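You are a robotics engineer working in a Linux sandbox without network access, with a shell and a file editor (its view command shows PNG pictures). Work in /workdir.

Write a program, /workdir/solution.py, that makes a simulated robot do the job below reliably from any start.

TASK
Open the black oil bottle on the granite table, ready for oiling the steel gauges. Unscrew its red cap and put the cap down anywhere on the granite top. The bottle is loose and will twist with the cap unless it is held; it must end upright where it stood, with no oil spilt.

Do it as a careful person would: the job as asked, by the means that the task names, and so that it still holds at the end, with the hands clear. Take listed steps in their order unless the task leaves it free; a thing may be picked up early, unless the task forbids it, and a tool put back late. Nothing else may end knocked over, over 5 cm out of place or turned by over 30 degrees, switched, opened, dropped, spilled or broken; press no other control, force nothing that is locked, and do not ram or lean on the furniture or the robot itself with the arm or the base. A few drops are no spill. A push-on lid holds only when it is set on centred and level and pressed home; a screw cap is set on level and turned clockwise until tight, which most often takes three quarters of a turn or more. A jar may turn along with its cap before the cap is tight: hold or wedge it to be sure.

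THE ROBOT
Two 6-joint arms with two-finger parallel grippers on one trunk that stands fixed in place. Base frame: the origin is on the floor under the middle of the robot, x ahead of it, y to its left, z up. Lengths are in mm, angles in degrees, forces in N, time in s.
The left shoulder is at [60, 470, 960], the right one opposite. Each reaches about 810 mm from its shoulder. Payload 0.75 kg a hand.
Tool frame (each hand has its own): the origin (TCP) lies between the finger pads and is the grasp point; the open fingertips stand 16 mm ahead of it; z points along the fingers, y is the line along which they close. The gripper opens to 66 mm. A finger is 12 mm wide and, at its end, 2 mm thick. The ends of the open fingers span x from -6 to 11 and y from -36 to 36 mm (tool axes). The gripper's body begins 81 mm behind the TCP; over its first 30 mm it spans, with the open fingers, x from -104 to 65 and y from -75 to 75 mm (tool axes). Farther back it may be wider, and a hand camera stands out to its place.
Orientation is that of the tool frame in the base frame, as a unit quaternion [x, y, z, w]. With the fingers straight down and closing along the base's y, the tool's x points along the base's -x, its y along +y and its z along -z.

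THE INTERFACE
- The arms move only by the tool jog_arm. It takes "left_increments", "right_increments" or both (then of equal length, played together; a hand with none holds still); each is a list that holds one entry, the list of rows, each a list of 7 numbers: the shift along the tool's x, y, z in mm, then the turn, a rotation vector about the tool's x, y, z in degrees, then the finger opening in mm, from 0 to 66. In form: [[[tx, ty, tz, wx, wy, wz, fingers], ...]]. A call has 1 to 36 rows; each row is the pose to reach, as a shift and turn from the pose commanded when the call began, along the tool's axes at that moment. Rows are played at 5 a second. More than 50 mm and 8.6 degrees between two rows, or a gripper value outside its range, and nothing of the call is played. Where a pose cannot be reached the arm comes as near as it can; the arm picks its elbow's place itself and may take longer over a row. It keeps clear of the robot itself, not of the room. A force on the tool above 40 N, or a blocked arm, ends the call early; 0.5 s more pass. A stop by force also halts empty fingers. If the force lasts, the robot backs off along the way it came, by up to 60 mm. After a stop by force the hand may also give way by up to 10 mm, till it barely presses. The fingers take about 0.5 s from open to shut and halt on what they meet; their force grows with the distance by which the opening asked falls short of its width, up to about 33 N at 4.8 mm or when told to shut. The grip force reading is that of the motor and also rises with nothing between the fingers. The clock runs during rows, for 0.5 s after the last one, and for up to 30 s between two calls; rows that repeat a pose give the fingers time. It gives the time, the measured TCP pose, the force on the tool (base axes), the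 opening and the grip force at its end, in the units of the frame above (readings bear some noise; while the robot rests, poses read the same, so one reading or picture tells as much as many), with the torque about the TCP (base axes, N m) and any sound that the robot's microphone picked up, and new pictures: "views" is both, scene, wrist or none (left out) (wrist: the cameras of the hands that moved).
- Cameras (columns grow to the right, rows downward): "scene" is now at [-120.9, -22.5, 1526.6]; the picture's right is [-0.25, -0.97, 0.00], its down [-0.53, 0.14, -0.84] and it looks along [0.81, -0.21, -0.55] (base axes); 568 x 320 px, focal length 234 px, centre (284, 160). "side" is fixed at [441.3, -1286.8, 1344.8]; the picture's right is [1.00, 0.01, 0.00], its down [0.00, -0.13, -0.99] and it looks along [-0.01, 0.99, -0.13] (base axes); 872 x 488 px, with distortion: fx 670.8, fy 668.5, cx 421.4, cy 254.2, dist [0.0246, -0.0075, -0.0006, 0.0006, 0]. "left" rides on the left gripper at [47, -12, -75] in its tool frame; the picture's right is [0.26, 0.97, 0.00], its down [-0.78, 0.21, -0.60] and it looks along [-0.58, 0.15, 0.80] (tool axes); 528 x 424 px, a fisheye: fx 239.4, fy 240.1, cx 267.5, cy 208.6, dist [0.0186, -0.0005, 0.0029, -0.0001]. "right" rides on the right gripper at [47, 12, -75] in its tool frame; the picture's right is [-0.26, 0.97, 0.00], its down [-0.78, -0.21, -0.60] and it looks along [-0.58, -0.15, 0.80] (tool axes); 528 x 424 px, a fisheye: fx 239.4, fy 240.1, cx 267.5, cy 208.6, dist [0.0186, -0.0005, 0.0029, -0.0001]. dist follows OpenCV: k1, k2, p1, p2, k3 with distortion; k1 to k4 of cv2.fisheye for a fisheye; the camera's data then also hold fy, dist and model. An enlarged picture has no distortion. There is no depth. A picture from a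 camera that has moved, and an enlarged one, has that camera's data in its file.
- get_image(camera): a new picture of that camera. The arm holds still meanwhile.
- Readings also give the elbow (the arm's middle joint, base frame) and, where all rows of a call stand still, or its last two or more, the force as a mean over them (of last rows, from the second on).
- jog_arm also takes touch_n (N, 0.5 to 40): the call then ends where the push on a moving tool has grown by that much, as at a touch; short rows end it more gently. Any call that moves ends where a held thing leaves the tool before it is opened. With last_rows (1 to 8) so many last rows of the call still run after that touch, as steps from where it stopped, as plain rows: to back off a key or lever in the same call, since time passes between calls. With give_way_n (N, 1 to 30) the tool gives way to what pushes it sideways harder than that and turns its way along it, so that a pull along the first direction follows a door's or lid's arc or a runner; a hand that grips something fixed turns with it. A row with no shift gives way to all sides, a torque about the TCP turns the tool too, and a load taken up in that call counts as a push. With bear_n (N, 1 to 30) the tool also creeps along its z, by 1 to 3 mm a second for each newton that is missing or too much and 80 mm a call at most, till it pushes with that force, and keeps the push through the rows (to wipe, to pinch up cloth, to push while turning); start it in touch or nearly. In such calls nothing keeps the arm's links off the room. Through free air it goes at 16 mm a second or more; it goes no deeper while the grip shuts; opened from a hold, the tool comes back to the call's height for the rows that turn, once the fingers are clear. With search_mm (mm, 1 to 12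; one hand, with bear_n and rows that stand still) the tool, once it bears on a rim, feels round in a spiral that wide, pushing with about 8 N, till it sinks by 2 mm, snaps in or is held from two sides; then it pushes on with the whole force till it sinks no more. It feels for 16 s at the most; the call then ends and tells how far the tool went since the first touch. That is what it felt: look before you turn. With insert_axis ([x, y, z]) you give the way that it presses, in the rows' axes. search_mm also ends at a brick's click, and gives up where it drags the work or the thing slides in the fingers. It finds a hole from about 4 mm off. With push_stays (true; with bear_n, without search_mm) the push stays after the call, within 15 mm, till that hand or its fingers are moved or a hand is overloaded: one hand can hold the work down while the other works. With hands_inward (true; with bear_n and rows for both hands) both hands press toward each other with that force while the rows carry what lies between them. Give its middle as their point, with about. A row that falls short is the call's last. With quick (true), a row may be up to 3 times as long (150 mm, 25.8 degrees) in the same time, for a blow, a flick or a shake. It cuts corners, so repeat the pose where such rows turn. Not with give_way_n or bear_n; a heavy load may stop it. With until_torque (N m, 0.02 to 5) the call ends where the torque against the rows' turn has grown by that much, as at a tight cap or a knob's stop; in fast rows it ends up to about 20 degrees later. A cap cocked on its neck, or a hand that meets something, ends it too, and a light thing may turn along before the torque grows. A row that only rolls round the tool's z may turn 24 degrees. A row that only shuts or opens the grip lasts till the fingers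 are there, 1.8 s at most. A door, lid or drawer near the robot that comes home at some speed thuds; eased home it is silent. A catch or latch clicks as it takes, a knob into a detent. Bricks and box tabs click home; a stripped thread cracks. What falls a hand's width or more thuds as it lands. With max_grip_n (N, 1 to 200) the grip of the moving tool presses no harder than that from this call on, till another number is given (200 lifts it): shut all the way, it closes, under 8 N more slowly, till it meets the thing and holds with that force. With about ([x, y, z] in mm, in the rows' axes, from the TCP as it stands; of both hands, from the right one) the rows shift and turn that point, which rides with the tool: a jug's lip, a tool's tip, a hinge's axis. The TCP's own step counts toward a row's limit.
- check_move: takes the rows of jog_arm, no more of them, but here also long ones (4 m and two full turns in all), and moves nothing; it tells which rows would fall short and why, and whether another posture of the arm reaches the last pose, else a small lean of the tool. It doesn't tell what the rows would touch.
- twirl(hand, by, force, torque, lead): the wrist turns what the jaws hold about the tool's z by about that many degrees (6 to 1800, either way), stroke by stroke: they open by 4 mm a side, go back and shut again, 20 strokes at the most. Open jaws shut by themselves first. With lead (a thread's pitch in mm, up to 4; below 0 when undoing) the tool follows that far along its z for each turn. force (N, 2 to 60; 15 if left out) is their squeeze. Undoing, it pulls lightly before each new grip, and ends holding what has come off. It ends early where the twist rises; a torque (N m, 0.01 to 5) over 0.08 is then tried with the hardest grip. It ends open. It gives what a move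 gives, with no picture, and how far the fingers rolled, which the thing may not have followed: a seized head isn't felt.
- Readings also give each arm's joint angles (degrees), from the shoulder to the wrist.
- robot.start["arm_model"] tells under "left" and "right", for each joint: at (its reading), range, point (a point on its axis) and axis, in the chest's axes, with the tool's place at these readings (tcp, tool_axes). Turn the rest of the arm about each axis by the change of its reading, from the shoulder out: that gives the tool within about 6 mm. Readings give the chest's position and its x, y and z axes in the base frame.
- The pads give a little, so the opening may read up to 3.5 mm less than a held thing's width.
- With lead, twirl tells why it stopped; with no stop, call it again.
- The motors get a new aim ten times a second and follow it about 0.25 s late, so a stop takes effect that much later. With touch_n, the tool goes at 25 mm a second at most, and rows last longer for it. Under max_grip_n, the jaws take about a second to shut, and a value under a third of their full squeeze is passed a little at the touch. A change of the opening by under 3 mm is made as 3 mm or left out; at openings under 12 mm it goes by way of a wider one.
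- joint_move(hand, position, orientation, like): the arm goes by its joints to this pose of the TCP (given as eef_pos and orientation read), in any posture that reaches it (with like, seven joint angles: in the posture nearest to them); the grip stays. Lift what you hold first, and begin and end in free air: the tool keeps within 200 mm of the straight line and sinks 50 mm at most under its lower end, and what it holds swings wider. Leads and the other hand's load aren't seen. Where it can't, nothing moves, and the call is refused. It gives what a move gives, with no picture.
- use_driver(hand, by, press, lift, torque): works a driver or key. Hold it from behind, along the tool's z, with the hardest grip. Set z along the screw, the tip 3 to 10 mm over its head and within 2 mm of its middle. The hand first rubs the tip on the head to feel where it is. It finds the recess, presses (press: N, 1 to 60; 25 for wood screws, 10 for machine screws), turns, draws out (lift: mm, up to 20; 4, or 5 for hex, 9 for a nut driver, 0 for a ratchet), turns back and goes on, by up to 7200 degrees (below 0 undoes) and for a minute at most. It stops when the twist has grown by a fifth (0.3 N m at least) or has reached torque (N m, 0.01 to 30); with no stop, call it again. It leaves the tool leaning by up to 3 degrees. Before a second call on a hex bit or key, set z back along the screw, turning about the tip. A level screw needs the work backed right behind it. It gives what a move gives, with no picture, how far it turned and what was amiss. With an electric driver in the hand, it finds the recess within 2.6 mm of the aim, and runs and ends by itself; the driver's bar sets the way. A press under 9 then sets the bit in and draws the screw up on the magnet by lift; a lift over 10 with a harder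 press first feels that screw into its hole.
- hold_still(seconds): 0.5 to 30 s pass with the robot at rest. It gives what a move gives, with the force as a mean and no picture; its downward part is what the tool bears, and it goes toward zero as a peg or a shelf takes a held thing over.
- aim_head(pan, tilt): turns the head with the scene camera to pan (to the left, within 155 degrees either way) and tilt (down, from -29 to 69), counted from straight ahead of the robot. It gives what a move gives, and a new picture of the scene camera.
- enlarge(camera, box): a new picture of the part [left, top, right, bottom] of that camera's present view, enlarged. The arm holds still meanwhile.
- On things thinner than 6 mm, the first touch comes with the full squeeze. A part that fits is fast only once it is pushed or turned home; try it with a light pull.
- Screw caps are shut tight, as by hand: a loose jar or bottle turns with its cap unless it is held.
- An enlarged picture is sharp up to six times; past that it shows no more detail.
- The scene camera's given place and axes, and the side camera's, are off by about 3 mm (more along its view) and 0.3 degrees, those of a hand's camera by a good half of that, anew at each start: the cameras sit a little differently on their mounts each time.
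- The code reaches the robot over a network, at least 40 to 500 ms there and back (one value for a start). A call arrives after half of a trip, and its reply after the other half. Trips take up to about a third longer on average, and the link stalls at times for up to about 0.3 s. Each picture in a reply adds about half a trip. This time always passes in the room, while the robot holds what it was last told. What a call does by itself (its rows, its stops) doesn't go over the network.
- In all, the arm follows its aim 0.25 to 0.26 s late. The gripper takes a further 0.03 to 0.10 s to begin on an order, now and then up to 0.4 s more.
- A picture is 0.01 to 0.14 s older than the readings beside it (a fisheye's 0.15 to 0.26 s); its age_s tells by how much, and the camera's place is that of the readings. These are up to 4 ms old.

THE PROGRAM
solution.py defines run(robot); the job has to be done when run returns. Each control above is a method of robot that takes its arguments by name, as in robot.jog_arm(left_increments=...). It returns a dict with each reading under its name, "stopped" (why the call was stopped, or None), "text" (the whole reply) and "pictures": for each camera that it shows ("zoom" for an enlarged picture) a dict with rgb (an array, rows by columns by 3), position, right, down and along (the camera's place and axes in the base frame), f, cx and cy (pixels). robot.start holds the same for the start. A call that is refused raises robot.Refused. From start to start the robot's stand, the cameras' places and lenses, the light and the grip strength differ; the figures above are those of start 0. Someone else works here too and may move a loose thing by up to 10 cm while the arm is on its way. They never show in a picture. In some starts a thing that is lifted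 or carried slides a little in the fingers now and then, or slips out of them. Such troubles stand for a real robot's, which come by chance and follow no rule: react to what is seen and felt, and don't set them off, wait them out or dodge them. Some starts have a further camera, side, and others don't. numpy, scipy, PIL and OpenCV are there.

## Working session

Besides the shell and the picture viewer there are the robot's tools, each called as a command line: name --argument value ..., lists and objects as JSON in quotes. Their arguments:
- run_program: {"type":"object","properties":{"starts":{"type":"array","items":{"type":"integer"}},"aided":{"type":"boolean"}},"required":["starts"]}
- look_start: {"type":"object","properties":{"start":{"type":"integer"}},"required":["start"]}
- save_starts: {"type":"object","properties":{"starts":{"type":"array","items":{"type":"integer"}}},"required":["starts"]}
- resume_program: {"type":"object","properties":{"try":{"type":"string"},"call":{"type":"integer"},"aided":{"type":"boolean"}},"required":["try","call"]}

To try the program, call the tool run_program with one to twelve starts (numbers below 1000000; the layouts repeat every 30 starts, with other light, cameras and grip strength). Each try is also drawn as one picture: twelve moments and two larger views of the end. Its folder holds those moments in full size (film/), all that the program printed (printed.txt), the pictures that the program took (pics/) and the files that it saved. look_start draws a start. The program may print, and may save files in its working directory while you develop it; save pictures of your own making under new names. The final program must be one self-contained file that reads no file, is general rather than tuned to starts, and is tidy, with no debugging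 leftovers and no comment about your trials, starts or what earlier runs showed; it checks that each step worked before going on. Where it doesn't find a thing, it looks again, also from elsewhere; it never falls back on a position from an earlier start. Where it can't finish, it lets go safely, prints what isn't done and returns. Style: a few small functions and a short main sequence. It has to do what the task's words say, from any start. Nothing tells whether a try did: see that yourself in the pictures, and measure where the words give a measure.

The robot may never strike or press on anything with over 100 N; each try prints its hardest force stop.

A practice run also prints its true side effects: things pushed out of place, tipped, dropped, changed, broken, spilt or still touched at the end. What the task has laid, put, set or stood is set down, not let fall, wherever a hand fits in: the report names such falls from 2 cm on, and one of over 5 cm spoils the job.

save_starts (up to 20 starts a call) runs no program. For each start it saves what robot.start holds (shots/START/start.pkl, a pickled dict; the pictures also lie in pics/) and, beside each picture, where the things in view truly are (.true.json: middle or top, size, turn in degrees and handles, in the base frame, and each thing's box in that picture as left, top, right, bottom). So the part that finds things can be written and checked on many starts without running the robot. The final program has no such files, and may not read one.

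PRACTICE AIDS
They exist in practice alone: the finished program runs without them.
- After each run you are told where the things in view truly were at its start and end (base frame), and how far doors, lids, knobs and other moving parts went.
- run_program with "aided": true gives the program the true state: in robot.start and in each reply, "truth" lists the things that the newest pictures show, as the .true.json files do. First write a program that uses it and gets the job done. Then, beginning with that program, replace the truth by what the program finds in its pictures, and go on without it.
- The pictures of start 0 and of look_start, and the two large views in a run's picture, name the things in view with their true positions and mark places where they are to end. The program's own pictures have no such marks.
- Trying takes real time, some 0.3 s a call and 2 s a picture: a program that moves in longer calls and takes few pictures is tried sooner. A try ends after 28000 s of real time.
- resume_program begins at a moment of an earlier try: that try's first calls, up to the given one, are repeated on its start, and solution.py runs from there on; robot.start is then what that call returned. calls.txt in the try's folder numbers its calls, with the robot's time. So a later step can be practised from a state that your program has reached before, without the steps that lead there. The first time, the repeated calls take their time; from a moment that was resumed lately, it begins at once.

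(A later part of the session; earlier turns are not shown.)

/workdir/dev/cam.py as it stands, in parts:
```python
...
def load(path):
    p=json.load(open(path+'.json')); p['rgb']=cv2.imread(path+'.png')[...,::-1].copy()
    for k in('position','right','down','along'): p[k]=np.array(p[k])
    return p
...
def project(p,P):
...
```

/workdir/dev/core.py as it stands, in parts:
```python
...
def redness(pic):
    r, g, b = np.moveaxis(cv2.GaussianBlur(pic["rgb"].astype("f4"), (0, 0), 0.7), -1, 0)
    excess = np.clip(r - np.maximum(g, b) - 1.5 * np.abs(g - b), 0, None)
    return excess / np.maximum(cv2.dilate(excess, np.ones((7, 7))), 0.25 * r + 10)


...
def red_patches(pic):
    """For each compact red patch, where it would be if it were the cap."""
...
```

View /workdir/runs/008_start2/film.png

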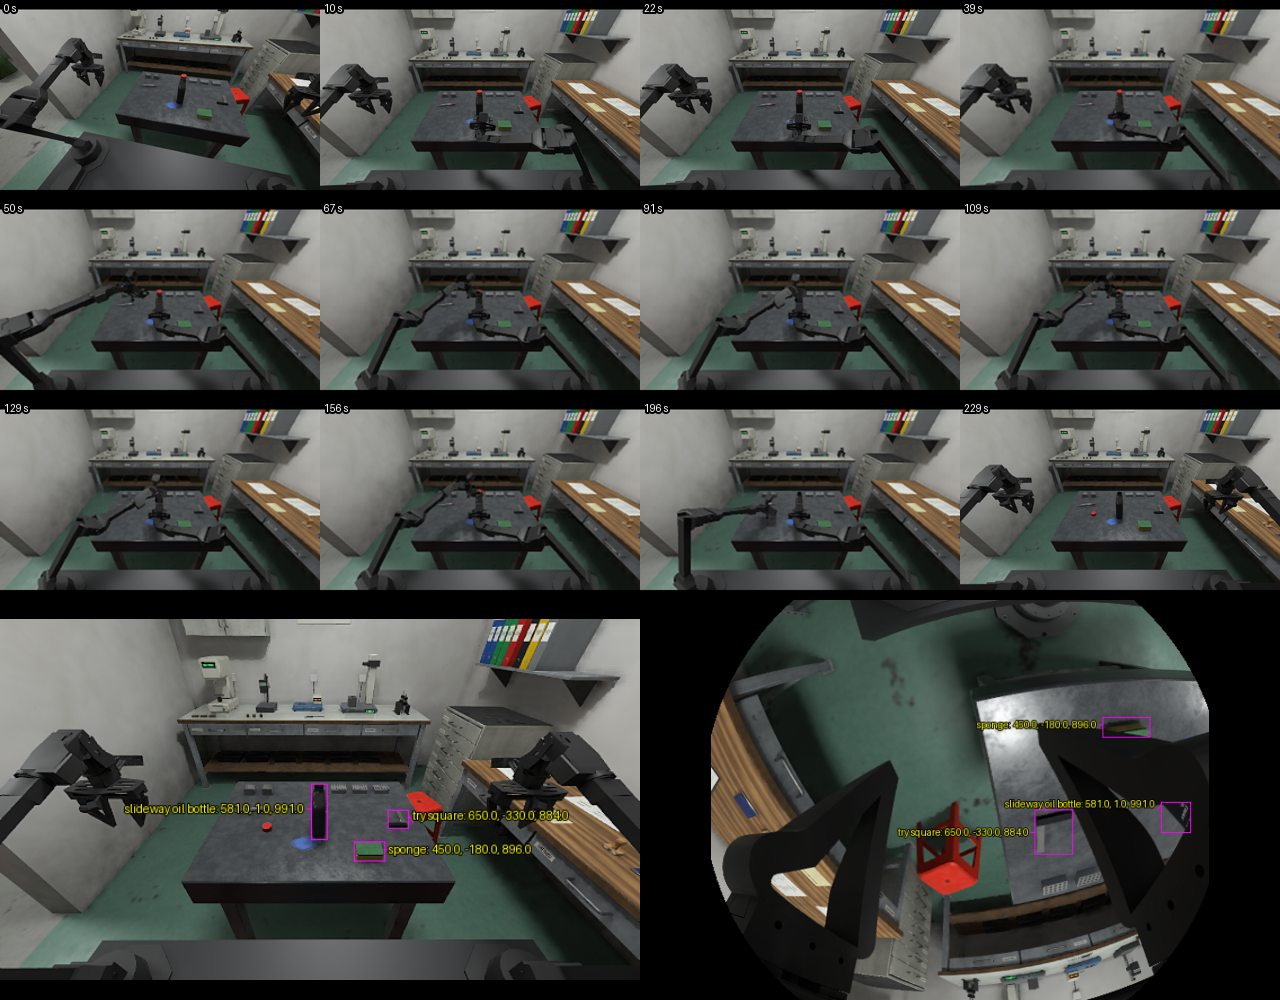

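```bash
cd /workdir/runs; sed -n '/RAISE 0 at \[ 578.2/,$p' 008_start8/dbg.txt | cut -c1-190; echo; sed -n '/^\[66\] RAISE/,/^\[86\] RAISE/p' 008_start2/dbg.txt | cut -c1-190
```

```text
[116] RAISE 0 at [ 578.2    1.6 1091.8] rot [ 0.   0.1 -0.5] rise 31.2
[117]   TRUTH [('sli', [579.0, 3.0, 991.0], 0.0, 0), ('lid', [573.0, 4.0, 1133.0], -72.0, 0)]
[117]    go l [ 576.8    1.9 1132.3] [-42.3  25.4   0. ] F [9.0, -10.4, -2.0] op 36.6 err [-2.5  0.7 -0.2] 5
[118]   TRUTH [('sli', [579.0, 3.0, 992.0], 0.0, 0), ('lid', [574.0, 3.0, 1135.0], -72.0, 0)]
[118]    go l [ 577.8    1.8 1136.2] [-42.4  25.3  -0.1] F [-20.1, 17.3, -9.4] op 36.6 err [-1.5  0.6  3.7] 1
[119]   TRUTH [('sli', [579.0, 3.0, 991.0], 0.0, 0), ('lid', [574.0, 3.0, 1136.0], -72.0, 0)]
[119]    go l [ 578.4    1.3 1135.9] [-42.4  25.1  -0. ] F [0.4, -1.0, 5.5] op 36.6 err [-0.9  0.1  3.5] 2
[120]   TRUTH [('sli', [579.0, 3.0, 991.0], 0.0, 0), ('lid', [576.0, 4.0, 1130.0], -72.0, 1)]
[120]    go l [ 579.9    2.3 1130.5] [-42.   25.6   0.3] F [-0.3, 1.0, 4.5] op 36.6 err [ 0.6  1.1 -2. ] 1
[120] LIFTED [ 2.8 -0.4  0.1]
[121]   TRUTH [('sli', [579.0, 3.0, 991.0], 0.0, 0), ('lid', [575.0, 74.0, 1139.0], -72.0, 0)]
[121]    go l [ 579.1   72.6 1138.7] [-42.   25.1   0.1] F [18.8, -15.8, 4.9] op 36.6 err [-1.9  0.3  3.3] 6
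[122]   TRUTH [('sli', [579.0, 3.0, 991.0], 0.0, 0), ('lid', [583.0, 199.0, 939.0], -58.0, 17)]
[122]    go l [586.3 198.3 938. ] [-27.   41.6  -0.3] F [2.5, -1.2, 5.7] op 36.6 err [ 1.4 -1.1  4. ] 17
[123]   TRUTH [('sli', [579.0, 3.0, 991.0], 0.0, 0), ('lid', [582.0, 202.0, 916.0], -58.0, 17)]
[123]    go l [585.1 200.9 914.7] [-27.   41.7   0.2] F [2.2, -0.4, 6.1] op 36.6 err [0.2 1.5 1.7] 5
[124]   TRUTH [('sli', [579.0, 3.0, 991.0], 0.0, 0), ('lid', [581.0, 202.0, 913.0], -58.0, 17)]
[124]    go l [583.8 200.3 911.9] [-27.7  42.2   0.4] F [-14.7, 6.2, 2.1] op 36.6 err [-1.1  0.9 -1.1] 1
[125]   TRUTH [('sli', [579.0, 3.0, 991.0], 0.0, 0), ('lid', [582.0, 201.0, 913.0], -58.0, 17)]
[125]    go l [584.6 199.8 912.3] [-26.9  42.1  -0.5] F [-15.8, 7.5, 0.9] op 36.6 err [-0.3  0.4 -0.8] 1
[126]   TRUTH [('sli', [579.0, 3.0, 991.0], 0.0, 0), ('lid', [582.0, 202.0, 902.0], -57.0, 17)]
[126]    push l [585.6 201.5 901.4] [-26.3  42.   -0.6] F [2.9, -1.7, 6.5] op 36.6 err [1.  1.7 1.1] 5
[127]   TRUTH [('sli', [579.0, 3.0, 992.0], 0.0, 0), ('lid', [582.0, 202.0, 897.0], -58.0, 17)]
[127]    push l [585.5 201.7 896.6] [-26.9  42.2   0.1] F [-3.7, 0.1, 7.9] op 36.6 err [0.9 1.9 2.3] 3
[128]   TRUTH [('sli', [579.0, 3.0, 992.0], 0.0, 0), ('lid', [583.0, 202.0, 897.0], -58.0, 17)]
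[128]    push l [587.  201.  896.6] [-26.8  41.6   0. ] F [-2.7, 1.5, 11.6] op 36.6 err [2.4 1.1 8.3] 3
[129]   TRUTH [('sli', [579.0, 3.0, 992.0], 0.0, 0), ('lid', [585.0, 201.0, 897.0], -58.0, 16)]
[129]    push l [588.  200.2 896. ] [-27.   40.9   0.1] F [-5.6, 1.5, 14.3] op 36.6 err [ 3.4  0.4 13.7] 5
[131]   TRUTH [('sli', [579.0, 3.0, 991.0], 0.0, 0), ('lid', [583.0, 199.0, 891.0], -56.0, 0)]
[131]   grip l [589.2 201.3 896.6] [-26.5  40.7   0.2] F [6.6, -2.3, -1.3] op 65.6 0.0 t 177.8 [28.1 28.3 95.6 -7.4  6.9  4. ]
[131] SETDOWN
[132]    go l [577.4 208.1 954.9] [-26.5  39.8   0.5] F [14.1, -7.3, -4.1] op 65.6 err [1.9 0.  5.3] 10
[133]    go l [ 547.3  220.8 1136.9] [-26.7  40.4  -0.1] F [1.9, 0.4, -8.5] op 65.6 err [-1.1 -0.7  1.2] 8
[134]    go l [ 297.4  463.5 1165.2] [-0.9 88.1 -1.1] F [11.5, -1.9, 8.5] op 65.6 err [-2.6 -6.4  5.2] 14
[136]   TRUTH [('sli', [579.0, 3.0, 992.0], 0.0, 0), ('lid', [583.0, 199.0, 891.0], -56.0, 0)]
[137]   TRUTH [('sli', [579.0, 3.0, 991.0], 0.0, 0), ('lid', [583.0, 199.0, 891.0], -56.0, 0)]
[137]   grip r [551.6  -2.7 971.1] [1.1 5.2 0.2] F [-0.9, -1.9, -1.2] op 65.6 0.1 t 190.8 [ 60.1  51.   59.5 -99.3  57.  117.1]
[138]    go r [481.6  -5.5 965.3] [ 1.   5.4 -0.3] F [9.8, 19.2, -5.8] op 65.6 err [-0.1 -1.3 -5.8] 12
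[139]    go r [420.3  -5.3 996. ] [1.  5.2 0.2] F [6.6, 18.7, -6.1] op 65.6 err [-1.3  0.2 -0.1] 4
[140]   TRUTH [('sli', [579.0, 3.0, 991.0], 0.0, 0)]
[140]    go r [ 295.9 -468.5 1161. ] [-0.3 89.4  0.1] F [-7.7, 1.4, -10.6] op 65.6 err [-4.1  1.6  1. ] 22

[66] RAISE 44 at [ 581.6    1.8 1097.8] rot [-0.1 -0.2 -0.4] rise 2.7
[68]   TRUTH [('sli', [581.0, 1.0, 992.0], -1.0, 1), ('lid', [582.0, 0.0, 1097.0], 90.0, 1)]
[68]   grip l [ 581.9    0.7 1103.9] [-22.8  26.2  -0.4] F [-0.8, 0.2, 0.1] op 65.7 0.3 t 92.1 [ 48.8  41.   41.  -35.6  41.4  36.7]
[69]   TRUTH [('sli', [580.0, 1.0, 992.0], -1.0, 0), ('lid', [581.0, 1.0, 1097.0], 90.0, 0)]
[69]    go l [ 581.3    1.3 1098.7] [-66.7  26.6  -1. ] F [-24.9, 14.6, -7.0] op 65.7 err [ 0.6 -0.7 -2.9] 13
[70]    go l [ 583.     3.  1103.5] [-65.9  24.7   0.3] F [27.1, -17.1, 4.7] op 65.7 err [1.4 1.1 1.9] 1
[71]    go l [ 581.4    1.1 1103.5] [-66.1  24.7   0.3] F [28.2, -17.4, 5.7] op 65.7 err [-0.2 -0.7  1.9] 1
[72]    go l [ 581.6    1.4 1103.6] [-66.   24.6   0.4] F [12.3, -8.1, -0.7] op 65.7 err [-0.  -0.5  2. ] 1
[73]    go l [ 580.4    1.2 1097.4] [-66.2  25.3  -0.3] F [1.8, -1.6, 1.9] op 65.7 err [-1.3 -0.6 -4.2] 1
[74]    fit at [ 581.3   -0.6 1098.3] rot [-0.7  0.4  1.5] rise 2.5 0.92 1.00
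[75]    go l [ 581.6    2.3 1103.5] [-65.9  25.3  -0.4] F [-7.7, 5.7, -0.4] op 65.7 err [0.3 2.8 1.7] 1
[76]    go l [ 580.8   -0.4 1104.4] [-65.9  25.   -0. ] F [-22.1, 16.5, -6.7] op 65.7 err [-0.5  0.2  2.6] 1
[77]    go l [ 580.9   -1.5 1105.2] [-66.   24.8   0.3] F [-0.1, 0.3, 3.5] op 65.7 err [-0.5 -0.9  3.4] 1
[78]    go l [ 580.8   -2.4 1102.2] [-66.2  24.8   0.1] F [0.1, 0.4, 4.9] op 65.7 err [-0.5 -1.8  0.4] 1
[79]    fit at [ 580.6    0.4 1098.1] rot [-1.3 -0.1  2. ] rise 2.3 0.96 0.94
[80]    go l [ 581.8    0.  1095.8] [-66.4  25.4  -0.1] F [24.4, -15.6, 4.4] op 65.7 err [ 1.2 -0.4 -5.7] 1
[81]    go l [ 583.2    1.1 1095.4] [-65.7  25.6  -0.3] F [-0.6, 0.7, -7.9] op 65.7 err [ 2.5  0.6 -6. ] 1
[82]    go l [ 580.9    1.4 1102.6] [-65.7  25.1  -0.1] F [28.3, -18.0, 6.2] op 65.7 err [0.3 0.9 1.1] 2
[83]    fit at [ 580.8    0.9 1098.6] rot [-1.4 -0.1  2. ] rise 2.2 0.97 0.92
[84]   TRUTH [('sli', [580.0, 1.0, 992.0], -1.0, 0), ('lid', [581.0, 1.0, 1097.0], 91.0, 0)]
[84]   grip l [ 579.9    1.1 1103.7] [-66.   24.7   0. ] F [26.2, -17.4, 6.3] op 35.6 33.2 t 111.6 [ 34.8  42.   40.2  42.   44.1 -50.7]
[85]   TRUTH [('sli', [581.0, 0.0, 992.0], -1.0, 1), ('lid', [581.0, 0.0, 1097.0], 136.0, 1)]
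[85]    push l [ 581.2    0.5 1103.1] [-22.5  26.4   0.1] F [-17.8, 25.8, -6.3] op 35.6 err [  1.2   0.1 -12.6] 13
[86]    fit at [ 580.8    1.7 1095.9] rot [-0.1 -0.7  0. ] rise 5.0 0.71 0.92
[86] RAISE 44 at [ 580.8    1.7 1095.9] rot [-0.1 -0.7  0. ] rise 5.0
```

run_program --starts '[13,14,15,16,17,18,19,20,21,22,23,24]' --aided true

```text
start 13: the program ran to its end; ended at 206 s after 130 calls; force stops 0; side effects: none; picture: runs/009_start13/film.png
truly, at the start (base frame, mm): slideway oil bottle middle [580.0, 0.0, 991.0], turned 0.0 degrees; sponge middle [450.0, -180.0, 896.0]; try square middle [650.0, -330.0, 884.0], turned -90.0 degrees
truly, at the end (base frame, mm): slideway oil bottle middle [578.0, 5.0, 991.0], turned 0.0 degrees; sponge middle [450.0, -180.0, 896.0]; try square middle [650.0, -330.0, 884.0], turned -90.0 degrees

start 14: the program ran to its end; ended at 191 s after 127 calls; force stops 0; side effects: none; picture: runs/009_start14/film.png
truly, at the start (base frame, mm): slideway oil bottle middle [580.0, 0.0, 991.0], turned 0.0 degrees; sponge middle [450.0, -180.0, 896.0]; try square middle [650.0, -330.0, 884.0], turned -90.0 degrees
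truly, at the end (base frame, mm): slideway oil bottle middle [580.0, 3.0, 991.0], turned 0.0 degrees; sponge middle [450.0, -180.0, 896.0]; try square middle [650.0, -330.0, 884.0], turned -90.0 degrees

start 15: the program ran to its end; ended at 213 s after 124 calls; force stops 0; side effects: none; picture: runs/009_start15/film.png
truly, at the start (base frame, mm): slideway oil bottle middle [580.0, 0.0, 991.0], turned 0.0 degrees; sponge middle [450.0, -180.0, 896.0]; try square middle [650.0, -330.0, 884.0], turned -90.0 degrees
truly, at the end (base frame, mm): slideway oil bottle middle [581.0, 1.0, 991.0], turned 0.0 degrees; sponge middle [450.0, -180.0, 896.0]; try square middle [650.0, -330.0, 884.0], turned -90.0 degrees

start 16: the program ran to its end; ended at 198 s after 136 calls; force stops 0; side effects: none; picture: runs/009_start16/film.png
truly, at the start (base frame, mm): slideway oil bottle middle [580.0, 0.0, 991.0], turned 0.0 degrees; sponge middle [450.0, -180.0, 896.0]; try square middle [650.0, -330.0, 884.0], turned -90.0 degrees
truly, at the end (base frame, mm): slideway oil bottle middle [579.0, 3.0, 991.0], turned 0.0 degrees; sponge middle [450.0, -180.0, 896.0]; try square middle [650.0, -330.0, 884.0], turned -90.0 degrees

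start 17: the program ran to its end; ended at 265 s after 156 calls; force stops 0; side effects: none; picture: runs/009_start17/film.png
truly, at the start (base frame, mm): slideway oil bottle middle [580.0, 0.0, 991.0], turned 0.0 degrees; sponge middle [450.0, -180.0, 896.0]; try square middle [650.0, -330.0, 884.0], turned -90.0 degrees
truly, at the end (base frame, mm): slideway oil bottle middle [579.0, 3.0, 991.0], turned 0.0 degrees; sponge middle [450.0, -180.0, 896.0]; try square middle [650.0, -330.0, 884.0], turned -90.0 degrees

start 18: the program ran to its end; ended at 291 s after 176 calls; force stops 0; side effects: none; picture: runs/009_start18/film.png
truly, at the start (base frame, mm): slideway oil bottle middle [580.0, 0.0, 991.0], turned 0.0 degrees; sponge middle [450.0, -180.0, 896.0]; try square middle [650.0, -330.0, 884.0], turned -90.0 degrees
truly, at the end (base frame, mm): slideway oil bottle middle [579.0, -3.0, 991.0], turned 0.0 degrees; sponge middle [450.0, -180.0, 896.0]; try square middle [650.0, -330.0, 884.0], turned -90.0 degrees

start 19: the program ran to its end; ended at 191 s after 119 calls; force stops 0; side effects: none; picture: runs/009_start19/film.png
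truly, at the start (base frame, mm): slideway oil bottle middle [580.0, 0.0, 991.0], turned 0.0 degrees; sponge middle [450.0, -180.0, 896.0]; try square middle [650.0, -330.0, 884.0], turned -90.0 degrees
truly, at the end (base frame, mm): slideway oil bottle middle [579.0, 3.0, 991.0], turned 0.0 degrees; sponge middle [450.0, -180.0, 896.0]; try square middle [650.0, -330.0, 884.0], turned -90.0 degrees

start 20: the program ran to its end; ended at 210 s after 125 calls; force stops 0; side effects: none; picture: runs/009_start20/film.png
truly, at the start (base frame, mm): slideway oil bottle middle [580.0, 0.0, 991.0], turned 0.0 degrees; sponge middle [450.0, -180.0, 896.0]; try square middle [650.0, -330.0, 884.0], turned -90.0 degrees
truly, at the end (base frame, mm): slideway oil bottle middle [580.0, 1.0, 991.0], turned 0.0 degrees; sponge middle [450.0, -180.0, 896.0]; try square middle [650.0, -330.0, 884.0], turned -90.0 degrees

start 21: the program ran to its end; ended at 60 s after 51 calls; force stops 1, the hardest at 40 N; side effects: way oil is still touched; picture: runs/009_start21/film.png
truly, at the start (base frame, mm): slideway oil bottle middle [580.0, 0.0, 991.0], turned 0.0 degrees; sponge middle [450.0, -180.0, 896.0]; try square middle [650.0, -330.0, 884.0], turned -90.0 degrees
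truly, at the end (base frame, mm): slideway oil bottle middle [580.0, -1.0, 992.0], turned 0.0 degrees; lid middle [580.0, -1.0, 1096.0], turned 41.0 degrees; sponge middle [450.0, -180.0, 896.0]; setup block middle [870.0, -102.0, 892.0], turned -87.0 degrees; drive shaft middle [700.0, 300.0, 891.0], turned -80.0 degrees; try square middle [650.0, -330.0, 884.0], turned -90.0 degrees; setup block middle [870.0, -209.0, 892.0], turned -92.0 degrees; vee block middle [850.0, 258.0, 900.0], turned -91.0 degrees
Not done: the left arm was stopped: stopped in row 3 (left hand): the force on the tool passed its limit at 40 N (the readings are from after the stop); the commanded pose is now the measured one

start 22: the program ran to its end; ended at 223 s after 131 calls; force stops 0; side effects: none; picture: runs/009_start22/film.png
truly, at the start (base frame, mm): slideway oil bottle middle [580.0, 0.0, 991.0], turned 0.0 degrees; sponge middle [450.0, -180.0, 896.0]; try square middle [650.0, -330.0, 884.0], turned -90.0 degrees
truly, at the end (base frame, mm): slideway oil bottle middle [581.0, 3.0, 991.0], turned 0.0 degrees; sponge middle [450.0, -180.0, 896.0]; try square middle [650.0, -330.0, 884.0], turned -90.0 degrees

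start 23: the program ran to its end; ended at 189 s after 126 calls; force stops 0; side effects: none; picture: runs/009_start23/film.png
truly, at the start (base frame, mm): slideway oil bottle middle [580.0, 0.0, 991.0], turned 0.0 degrees; sponge middle [450.0, -180.0, 896.0]; try square middle [650.0, -330.0, 884.0], turned -90.0 degrees
truly, at the end (base frame, mm): slideway oil bottle middle [579.0, 3.0, 991.0], turned 0.0 degrees; sponge middle [450.0, -180.0, 896.0]; try square middle [650.0, -330.0, 884.0], turned -90.0 degrees

start 24: the program ran to its end; ended at 203 s after 128 calls; force stops 0; side effects: none; picture: runs/009_start24/film.png
truly, at the start (base frame, mm): slideway oil bottle middle [580.0, 0.0, 991.0], turned 0.0 degrees; sponge middle [450.0, -180.0, 896.0]; try square middle [650.0, -330.0, 884.0], turned -90.0 degrees
truly, at the end (base frame, mm): slideway oil bottle middle [580.0, 2.0, 991.0], turned 0.0 degrees; sponge middle [450.0, -180.0, 896.0]; try square middle [650.0, -330.0, 884.0], turned -90.0 degrees
```

```bash
cd /workdir/runs; tail -22 009_start21/dbg.txt | cut -c1-250; for s in 17 18; do echo "== $s"; grep "RAISE\|STOP\|MOVED\|PLAN\|RANGE\|LIFTED\|FOUND" 009_start$s/dbg.txt | cut -c1-160; done; for s in 13 14 15 16 17 18 19 20 22 23 24; do echo $s $(grep -B3 SETDOWN 009_start$s/dbg.txt | grep TRUTH | tail -1) $(cat 009_start$s/printed.txt); done
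```

```text
[37]    go l [ 571.3   -3.8 1102.2] [-66.7  25.8  -0.1] F [-26.7, 17.1, -9.2] op 66.0 err [ 0.1 -0.1 -1.6] 1
[38]    fit at [ 574.    -5.6 1105.2] rot [0.8 1.  0.3] rise 0.3 0.74 0.98
[39]    go l [ 574.1   -5.1 1108.1] [-66.8  24.9  -0.4] F [-30.3, 16.3, -9.2] op 66.0 err [0.  0.6 1.6] 1
[40]    fit at [ 573.3   -4.  1103.6] rot [ 0.2  0.8 -0.1] rise 0.4 0.97 0.92
[41]    go l [ 573.8   -4.9 1107.3] [-67.1  25.    0.2] F [20.2, -11.7, 7.4] op 66.0 err [ 0.5 -0.9  2.2] 1
[42]    go l [ 576.1   -3.8 1100.4] [-66.4  25.5   0.1] F [6.6, -5.3, -0.8] op 66.0 err [ 2.8  0.2 -4.7] 1
[43]    go l [ 575.1   -3.2 1097.3] [-66.7  25.8  -0.2] F [28.4, -18.3, 5.4] op 66.0 err [ 1.8  0.8 -7.8] 1
[44]   TRUTH [('sli', [580.0, 0.0, 992.0], 0.0, 0), ('lid', [580.0, -1.0, 1096.0], 0.0, 0)]
[44]    go l [ 573.7   -3.8 1105.8] [-67.   25.3  -0.2] F [18.8, -11.2, 0.7] op 66.0 err [0.4 0.2 0.7] 2
[45]    fit at [ 573.6   -4.6 1105.1] rot [ 0.8  1.2 -0.6] rise 0.5 0.95 0.95
[46]   TRUTH [('sli', [580.0, -1.0, 992.0], 0.0, 0), ('lid', [580.0, -1.0, 1096.0], 0.0, 0)]
[46]   grip l [ 572.6   -4.7 1105.6] [-67.3  25.3  -0.1] F [16.7, -11.7, -0.3] op 36.8 33.0 t 51.8 [ 31.9  43.5  37.4  47.3  48.9 -45.1]
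[47]   TRUTH [('sli', [580.0, -1.0, 992.0], 0.0, 0), ('lid', [581.0, -1.0, 1096.0], 41.0, 0)]
[47]    push l [ 573.4   -6.1 1106.1] [-23.4  26.7   0.2] F [-22.6, 27.2, -7.1] op 36.3 err [  0.5  -0.8 -11.4] 13
[48]    fit at [ 571.9   -4.8 1103.5] rot [ 0.   0.1 -1.3] rise 2.0 0.68 0.90
[48] RAISE 44 at [ 571.9   -4.8 1103.5] rot [ 0.   0.1 -1.3] rise 2.0
[49]   TRUTH [('sli', [580.0, -1.0, 992.0], 0.0, 0), ('lid', [581.0, -2.0, 1096.0], 41.0, 0)]
[50]   TRUTH [('sli', [580.0, -1.0, 992.0], 0.0, 0), ('lid', [580.0, -1.0, 1096.0], 41.0, 0)]
[50]   grip l [ 572.6   -6.7 1105.3] [-23.6  27.2   0.2] F [-14.2, 16.8, -8.7] op 66.0 0.2 t 58.8 [ 46.3  42.3  38.5 -28.5  46.2  39.9]
[51] STOP jog_arm stopped in row 3 (left hand): the force on the tool passed its limit at 40 N (the readings are from after the stop); the commanded pose is now the measured one
[51]   NOTE stops so far 1, the hardest at 40 N
[51]   NOTE stopped in row 3 (left hand) the force on the tool passed its limit at 40 N (the readings are from after the stop); the commanded pose is now the measured one
== 17
[5] FOUND at [ 578.4   -2.8 1095.5] rot [0.  0.  0.5] rise 0.0
[5] PLAN hold right 0.0 [0. 0. 0.]
[36] RANGE -66 -22
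[44] RAISE 44 at [ 579.    -2.2 1095.9] rot [-0.2  0.2 -1.3] rise 1.3
[56] RAISE 44 at [ 578.1   -2.2 1094.3] rot [-0.1  0.1 -0.6] rise 3.5
[74] RAISE 44 at [ 578.    -1.4 1094.9] rot [-0.4 -0.5  0.4] rise 3.0
[82] RAISE 44 at [ 576.5   -0.7 1094.7] rot [-0.2 -0.2 -0.4] rise 3.5
[96] RAISE 44 at [ 578.3   -2.1 1095. ] rot [ 0.2  0.2 -0.3] rise 3.8
[114] RAISE 44 at [ 578.3   -2.  1094.6] rot [-0.2 -0.3 -0.2] rise 4.8
[132] RAISE 44 at [ 577.5   -0.5 1093.7] rot [-0.  -0.4  0.4] rise 15.2
[134] RAISE 0 at [ 576.3   -2.  1094.3] rot [ 0.7 -0.8  0.1] rise 24.2
[135] LIFTED [1.5 0.2 2. ]
== 18
[4] FOUND at [ 572.7   -2.1 1093.4] rot [0.  0.  0.4] rise 0.0
[4] PLAN hold right 0.0 [0. 0. 0.]
[10] MOVED
[17] FOUND at [ 574.4   -2.1 1092.5] rot [0.  0.  0.2] rise 0.0
[17] PLAN hold right 0.0 [0. 0. 0.]
[19] MOVED
[26] FOUND at [ 573.8   -2.1 1092.9] rot [0.  0.  0.1] rise 0.0
[26] PLAN hold right 0.0 [0. 0. 0.]
[32] MOVED
[39] FOUND at [ 576.    -2.1 1091.7] rot [0.  0.  0.4] rise 0.0
[39] PLAN hold right 0.0 [0. 0. 0.]
[72] RANGE -68 -22
[79] RAISE 46 at [ 580.3   -6.8 1095.2] rot [0.3 0.6 0. ] rise 1.5
[97] RAISE 46 at [ 581.3   -6.4 1094.8] rot [-0.2  1.6  0.7] rise 2.6
[110] RAISE 46 at [ 583.2   -7.  1095.7] rot [-0.2  1.   1.2] rise 2.9
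[121] RAISE 46 at [ 584.8   -9.6 1096.5] rot [0.6 1.4 0.8] rise 3.5
[132] RAISE 46 at [ 582.9   -6.6 1095.1] rot [-0.1  1.8  0.3] rise 4.2
[150] RAISE 46 at [ 581.1   -6.9 1095. ] rot [-0.2  1.4  0.7] rise 19.7
[152] RAISE 0 at [ 577.6   -7.8 1097.3] rot [ 0.7  0.8 -1. ] rise 34.1
[156] LIFTED [2.1 2.5 1.8]
13 [121] TRUTH [('sli', [578.0, 5.0, 992.0], 0.0, 0), ('lid', [579.0, 208.0, 891.0], -69.0, 0)]
14 [118] TRUTH [('sli', [580.0, 3.0, 991.0], 0.0, 0), ('lid', [584.0, 204.0, 891.0], -75.0, 0)]
15 [115] TRUTH [('sli', [581.0, 1.0, 992.0], 0.0, 0), ('lid', [586.0, 197.0, 891.0], -69.0, 0)]
16 [127] TRUTH [('sli', [579.0, 3.0, 991.0], 0.0, 0), ('lid', [587.0, 195.0, 891.0], -70.0, 0)]
17 [147] TRUTH [('sli', [579.0, 3.0, 991.0], 0.0, 0), ('lid', [599.0, 192.0, 891.0], -54.0, 0)]
18 [167] TRUTH [('sli', [581.0, -3.0, 992.0], 0.0, 1), ('lid', [588.0, 195.0, 891.0], -76.0, 0)]
19 [110] TRUTH [('sli', [579.0, 3.0, 991.0], 0.0, 0), ('lid', [592.0, 196.0, 891.0], -78.0, 0)]
20 [116] TRUTH [('sli', [580.0, 1.0, 991.0], 0.0, 0), ('lid', [578.0, 205.0, 891.0], -55.0, 0)]
22 [122] TRUTH [('sli', [581.0, 3.0, 991.0], 0.0, 0), ('lid', [579.0, 206.0, 891.0], -82.0, 0)]
23 [117] TRUTH [('sli', [579.0, 3.0, 992.0], 0.0, 0), ('lid', [590.0, 206.0, 891.0], -77.0, 0)]
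24 [119] TRUTH [('sli', [580.0, 2.0, 992.0], 0.0, 0), ('lid', [578.0, 201.0, 891.0], -74.0, 0)]
```

View /workdir/runs/009_start21/film.png

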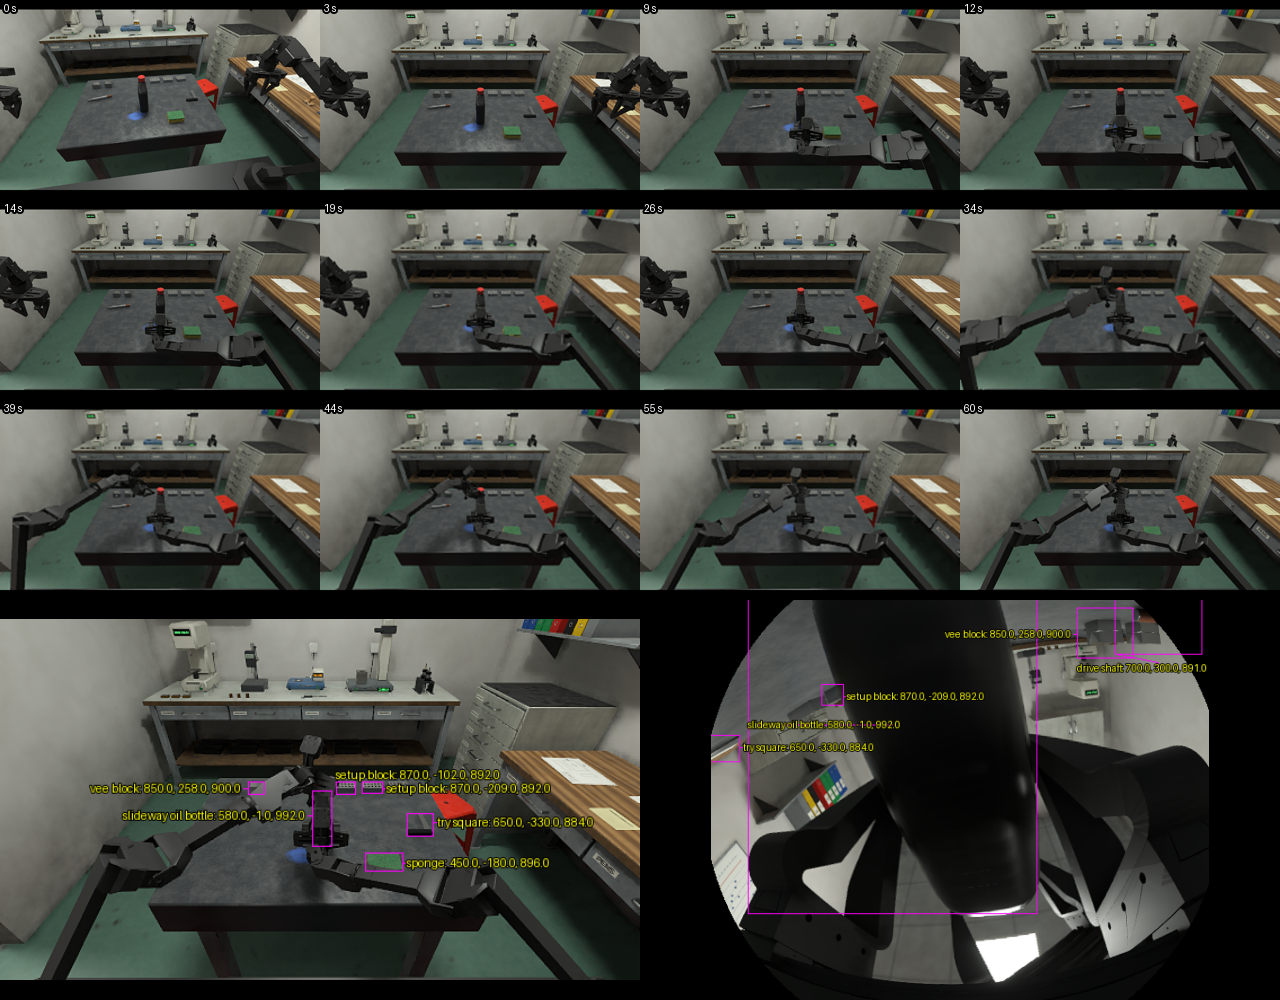

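```bash
cd /workdir/runs/009_start18; ls pics | grep png | head -30 | tr '\n' ' '; sed -n 1,60p dbg.txt | cut -c1-170; cat /workdir/dev/cam.py | head -30
```

```text
000_left.png 000_right.png 000_scene.png 000_side.png 003_scene.png 004_zoom.png 007_scene.png 008_right.png 011_scene.png 019_scene.png 020_zoom.png 023_scene.png 031_scene.png 032_zoom.png 035_scene.png 036_right.png 039_scene.png 047_scene.png 048_zoom.png 051_scene.png 052_right.png 054_scene.png 055_right.png 059_scene.png 060_right.png 062_right.png 064_right.png 067_right.png 074_scene.png 076_left.png [1]   TRUTH [('sli', [580.0, 0.0, 991.0], 0.0, 0)]
[1]    go l [ 295.5  468.8 1167.2] [-0.4 88.5 -0.3] F [1.2, -1.6, -7.5] op 66.0 err [-4.4 -1.4  7.1] 1
[2]    go r [ 295.9 -469.2 1167.1] [-0.  88.4  0.3] F [1.6, 1.2, -8.9] op 66.0 err [-4.   0.6  7. ] 1
[4]   NOTE 3.81 times; it has an f, cx and cy of its own 
[4]    fit at [ 572.7   -2.1 1093.4] rot [-0.   0.   0.4] rise 0.0 0.95 1.00
[4] FOUND at [ 572.7   -2.1 1093.4] rot [0.  0.  0.4] rise 0.0
[4] PLAN hold right 0.0 [0. 0. 0.]
[5]   TRUTH [('sli', [580.0, 0.0, 991.0], 0.0, 0), ('lid', [580.0, 0.0, 1095.0], 0.0, 0)]
[5]    go r [ 402.6   -4.  1003.7] [0.6 4.5 0.1] F [-4.4, -16.1, 1.9] op 66.0 err [-0.1 -0.7  2. ] 21
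[7]    fit at [ 567.1   29.4 1109.3] rot [-2.1 -1.6  2.5] rise -0.0 0.96 0.84
[7]   cal right [-0.5 -0.4  2.   2.4  1.6  3.2] at [ 572.8   -1.8 1093.5] rot [-0.1  0.1 -0.9] rise -0.0
[8]    go r [424.   -1.5 977.9] [0.3 4.9 0.1] F [-7.8, -15.6, 2.3] op 66.0 err [1.1 1.4 1. ] 4
[9]    go r [423.8  -2.  976.8] [ 0.4  5.  -0.1] F [3.4, 11.8, -1.0] op 66.0 err [ 0.8  0.9 -0.1] 1
[10] MOVED
[12]   grip r [423.7  -2.2 976.5] [ 0.4  4.9 -0.3] F [1.0, 5.5, 0.6] op 66.0 0.1 t 17.1 [ 71.   40.5  79.4 -98.7  68.9 118.3]
[13]    go r [355.8  -3.2 968.6] [ 0.5  5.  -1.5] F [5.0, 18.2, -6.1] op 66.0 err [ 2.1 -0.5 -7.9] 12
[14]    go r [292.7  -3.4 998.6] [ 0.6  4.9 -0.7] F [2.5, 17.4, -4.8] op 66.0 err [-1.  -0.3 -2.8] 4
[15]   TRUTH [('sli', [580.0, 0.0, 991.0], 0.0, 0)]
[15]    go r [ 297.4 -468.2 1162.1] [ 0.1 89.2  0.4] F [-8.6, 1.0, -12.0] op 66.0 err [-2.5  1.6  2. ] 22
[17]   NOTE 3.76 times; it has an f, cx and cy of its own 
[17]    fit at [ 574.4   -2.1 1092.5] rot [-0.   0.   0.2] rise 0.0 0.94 1.00
[17] FOUND at [ 574.4   -2.1 1092.5] rot [0.  0.  0.2] rise 0.0
[17] PLAN hold right 0.0 [0. 0. 0.]
[18]   TRUTH [('sli', [580.0, 0.0, 991.0], 0.0, 0), ('lid', [580.0, 0.0, 1095.0], 0.0, 0)]
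[18]    go r [403.1  -2.5 996.6] [ 0.1  4.9 -0.3] F [-4.1, -16.8, 2.5] op 66.0 err [-1.3  0.1 -4.2] 22
[19] MOVED
[21]   grip r [403.4  -1.6 998.3] [ 0.1  4.8 -0.3] F [-1.3, -2.2, -1.5] op 66.0 0.0 t 38.4 [ 73.3  37.5  80.4 -96.8  71.  116. ]
[22]    go r [333.6  -1.5 997.8] [ 0.3  4.4 -0.9] F [3.4, 17.9, -5.3] op 66.0 err [ 0.2  0.3 -0.5] 12
[23]    go r [ 274.2   -1.  1024.8] [ 0.3  4.5 -0.1] F [2.0, 6.6, -6.1] op 66.0 err [0.8 1.  1.5] 4
[24]   TRUTH [('sli', [580.0, 0.0, 991.0], 0.0, 0)]
[24]    go r [ 296.8 -468.5 1162.5] [ 0.5 88.8  0.8] F [-8.9, 1.2, -13.1] op 66.0 err [-3.1  1.3  2.4] 22
[26]   NOTE 3.76 times; it has an f, cx and cy of its own 
[26]    fit at [ 573.8   -2.1 1092.9] rot [-0.   0.   0.1] rise 0.0 0.93 1.00
[26] FOUND at [ 573.8   -2.1 1092.9] rot [0.  0.  0.1] rise 0.0
[26] PLAN hold right 0.0 [0. 0. 0.]
[27]   TRUTH [('sli', [580.0, 0.0, 991.0], 0.0, 0), ('lid', [580.0, 0.0, 1095.0], 0.0, 0)]
[27]    go r [402.6  -1.4 993.1] [ 0.   5.1 -0.4] F [-3.6, -17.2, 2.7] op 66.0 err [-1.2  1.1 -8.2] 22
[29]    fit at [ 572.1   -1.6 1092. ] rot [ 0.  -0.3  0.1] rise -0.0 1.00 0.79
[29]   cal right [-0.6 -0.2  1.3  3.   1.7  2.3] at [ 573.9   -2.  1092.9] rot [-0.1 -0.  -0.3] rise -0.0
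[30]    go r [422.4  -0.3 974.4] [ 0.5  5.2 -0.6] F [-8.2, -15.7, 2.8] op 66.0 err [-1.6  2.  -1.9] 3
[31]    go r [423.2  -1.3 975. ] [ 0.2  5.1 -0.1] F [6.8, 17.8, -5.2] op 66.0 err [-0.7  1.  -1.3] 1
[32] MOVED
[34]   grip r [424.1  -2.3 976.2] [0.  5.  0.2] F [-1.3, -4.1, -1.6] op 66.0 0.0 t 63.9 [ 71.1  40.6  79.8 -99.   69.1 119.4]
[35]    go r [353.7  -3.  977.9] [0.  4.4 0.2] F [4.0, 17.5, -5.3] op 66.0 err [-0.4 -0.5  1.7] 12
[36]    go r [ 294.5   -3.1 1001.6] [0.1 5.1 0.7] F [1.9, 17.7, -4.4] op 66.0 err [ 0.4 -0.4  0.4] 4
[37]   TRUTH [('sli', [580.0, 0.0, 991.0], 0.0, 0)]
[37]    go r [ 298.7 -469.6 1163.9] [ 0.3 88.8  0.3] F [-8.5, 0.7, -12.2] op 66.0 err [-1.2  0.2  3.8] 22
[39]   NOTE 4.57 times; it has an f, cx and cy of its own 
[39]    fit at [ 576.    -2.1 1091.7] rot [-0.  -0.   0.4] rise -0.0 0.94 1.00
[39] FOUND at [ 576.    -2.1 1091.7] rot [0.  0.  0.4] rise 0.0
[39] PLAN hold right 0.0 [0. 0. 0.]
[40]   TRUTH [('sli', [580.0, 0.0, 991.0], 0.0, 0), ('lid', [580.0, 0.0, 1095.0], 0.0, 0)]
[40]    go r [408.2  -6.  994.3] [ 0.1  5.3 -0.4] F [-3.9, -16.8, 2.5] op 66.0 err [ 2.1 -2.6 -5.8] 21
[42]    fit at [ 574.4   -2.8 1093.3] rot [-0.1 -0.1 -0.7] rise -0.0 1.00 0.80
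[42]   cal right [-0.8 -0.2  1.5  2.7  1.2  2.6] at [ 576.2   -2.  1091.8] rot [-0.1  0.  -0.4] rise -0.0
[43]    go r [426.4  -1.9 974.5] [ 0.7  5.  -0.4] F [-7.1, -15.4, 3.1] op 66.0 err [ 0.2  1.2 -0.7] 3
[45]    fit at [ 571.9   -0.9 1090.2] rot [ 0.  -0.8 -0.1] rise -0.1 0.96 0.87
[45]   cal right [-1.  -0.8  1.8  3.   0.6  2.2] at [ 574.1   -1.5 1091.1] rot [ 0.  -0.3  0.1] rise -0.1
[46]    go r [453.6  -0.5 975.2] [0.5 5.  0.2] F [-8.4, -16.5, 2.8] op 66.0 err [-0.6  1.8  0.8] 3
[47]    go r [454.5  -0.6 976.4] [0.5 4.8 0.2] F [-0.1, 1.9, -6.0] op 66.0 err [0.4 1.7 1.9] 1
import numpy as np, json, cv2, pickle
from scipy.spatial.transform import Rotation as Rot
np.set_printoptions(precision=1,suppress=True,linewidth=160)
def load(path):
    p=json.load(open(path+'.json')); p['rgb']=cv2.imread(path+'.png')[...,::-1].copy()
    for k in('position','right','down','along'): p[k]=np.array(p[k])
    return p
def axes(p): return np.c_[p['right'],p['down'],p['along']]
def project(p,P):
    c=(np.asarray(P,float)-p['position'])@axes(p); x,y,z=c[...,0],c[...,1],c[...,2]
    if p.get('model')=='fisheye':
        r=np.hypot(x,y)+1e-9; t=np.arctan2(r,z); k=p['dist']; s=t*(1+k[0]*t**2+k[1]*t**4+k[2]*t**6+k[3]*t**8)/r; u,v=x*s,y*s
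    else:
        u,v=x/z,y/z
        if 'dist' in p:
            k1,k2,p1,p2,k3=p['dist']; r2=u*u+v*v; s=1+k1*r2+k2*r2**2+k3*r2**3
            u,v=u*s+2*p1*u*v+p2*(r2+2*u*u),v*s+p1*(r2+2*v*v)+2*p2*u*v
    return np.stack([p['f']*u+p['cx'],p.get('fy',p['f'])*v+p['cy']],-1)
```

```bash
cd /workdir/dev; cat > t7.py <<'E'
import cam, core as C, numpy as np, cv2
d='/workdir/runs/009_start18/pics/'
ims=[]
for n in ('003_scene','007_scene','011_scene','023_scene','039_scene'):
    p=cam.load(d+n); at=np.array([572.7,-2.1,1093.4]); u=C.project(p,at)
    print(n,u,[ (C.project(p,q).round(1), q.round()) for q in C.red_patches(p)])
    x,y=u.round().astype(int)
    a=cv2.resize(p['rgb'][y-15:y+15,x-15:x+15],None,fx=8,fy=8,interpolation=cv2.INTER_NEAREST)
    r=(C.redness(p)[y-15:y+15,x-15:x+15]>0.5).astype('u1')*255
    ims.append(np.vstack([a,cv2.resize(np.dstack([r]*3),None,fx=8,fy=8,interpolation=cv2.INTER_NEAREST)]))
cv2.imwrite('/workdir/pics/v.png',np.hstack(ims)[...,::-1])
E
python t7.py
```

```text
003_scene [284.  146.1] [(array([407.7, 180.5]), array([  51., -107., 1383.])), (array([284., 146.]), array([ 651.,   -2., 1045.])), (array([497.7,   5.4]), array([ 905., -738., 1456.]))]
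007_scene [284.  146.1] [(array([407.8, 180.5]), array([  51., -107., 1383.])), (array([284.2, 146.2]), array([ 650.,   -3., 1045.])), (array([497.9,   5.3]), array([ 905., -739., 1456.]))]
011_scene [284.  146.1] [(array([407.8, 180.5]), array([  51., -107., 1383.])), (array([283.8, 150.6]), array([810.,  -2., 922.])), (array([284. , 143.3]), array([ 656.,   -2., 1053.])), (array([497.9,   5.3]), array([ 905., -739., 1456.]))]
023_scene [284.  146.1] [(array([407.8, 180.5]), array([  51., -107., 1383.])), (array([283.8, 150.6]), array([810.,  -2., 922.])), (array([284. , 143.3]), array([ 656.,   -2., 1053.])), (array([497.9,   5.3]), array([ 905., -739., 1456.]))]
039_scene [284.  146.1] [(array([407.7, 180.4]), array([  51., -107., 1383.])), (array([283.8, 150.6]), array([811.,  -2., 922.])), (array([284. , 143.3]), array([ 656.,   -2., 1053.])), (array([497.9,   5.3]), array([ 905., -739., 1456.]))]
```

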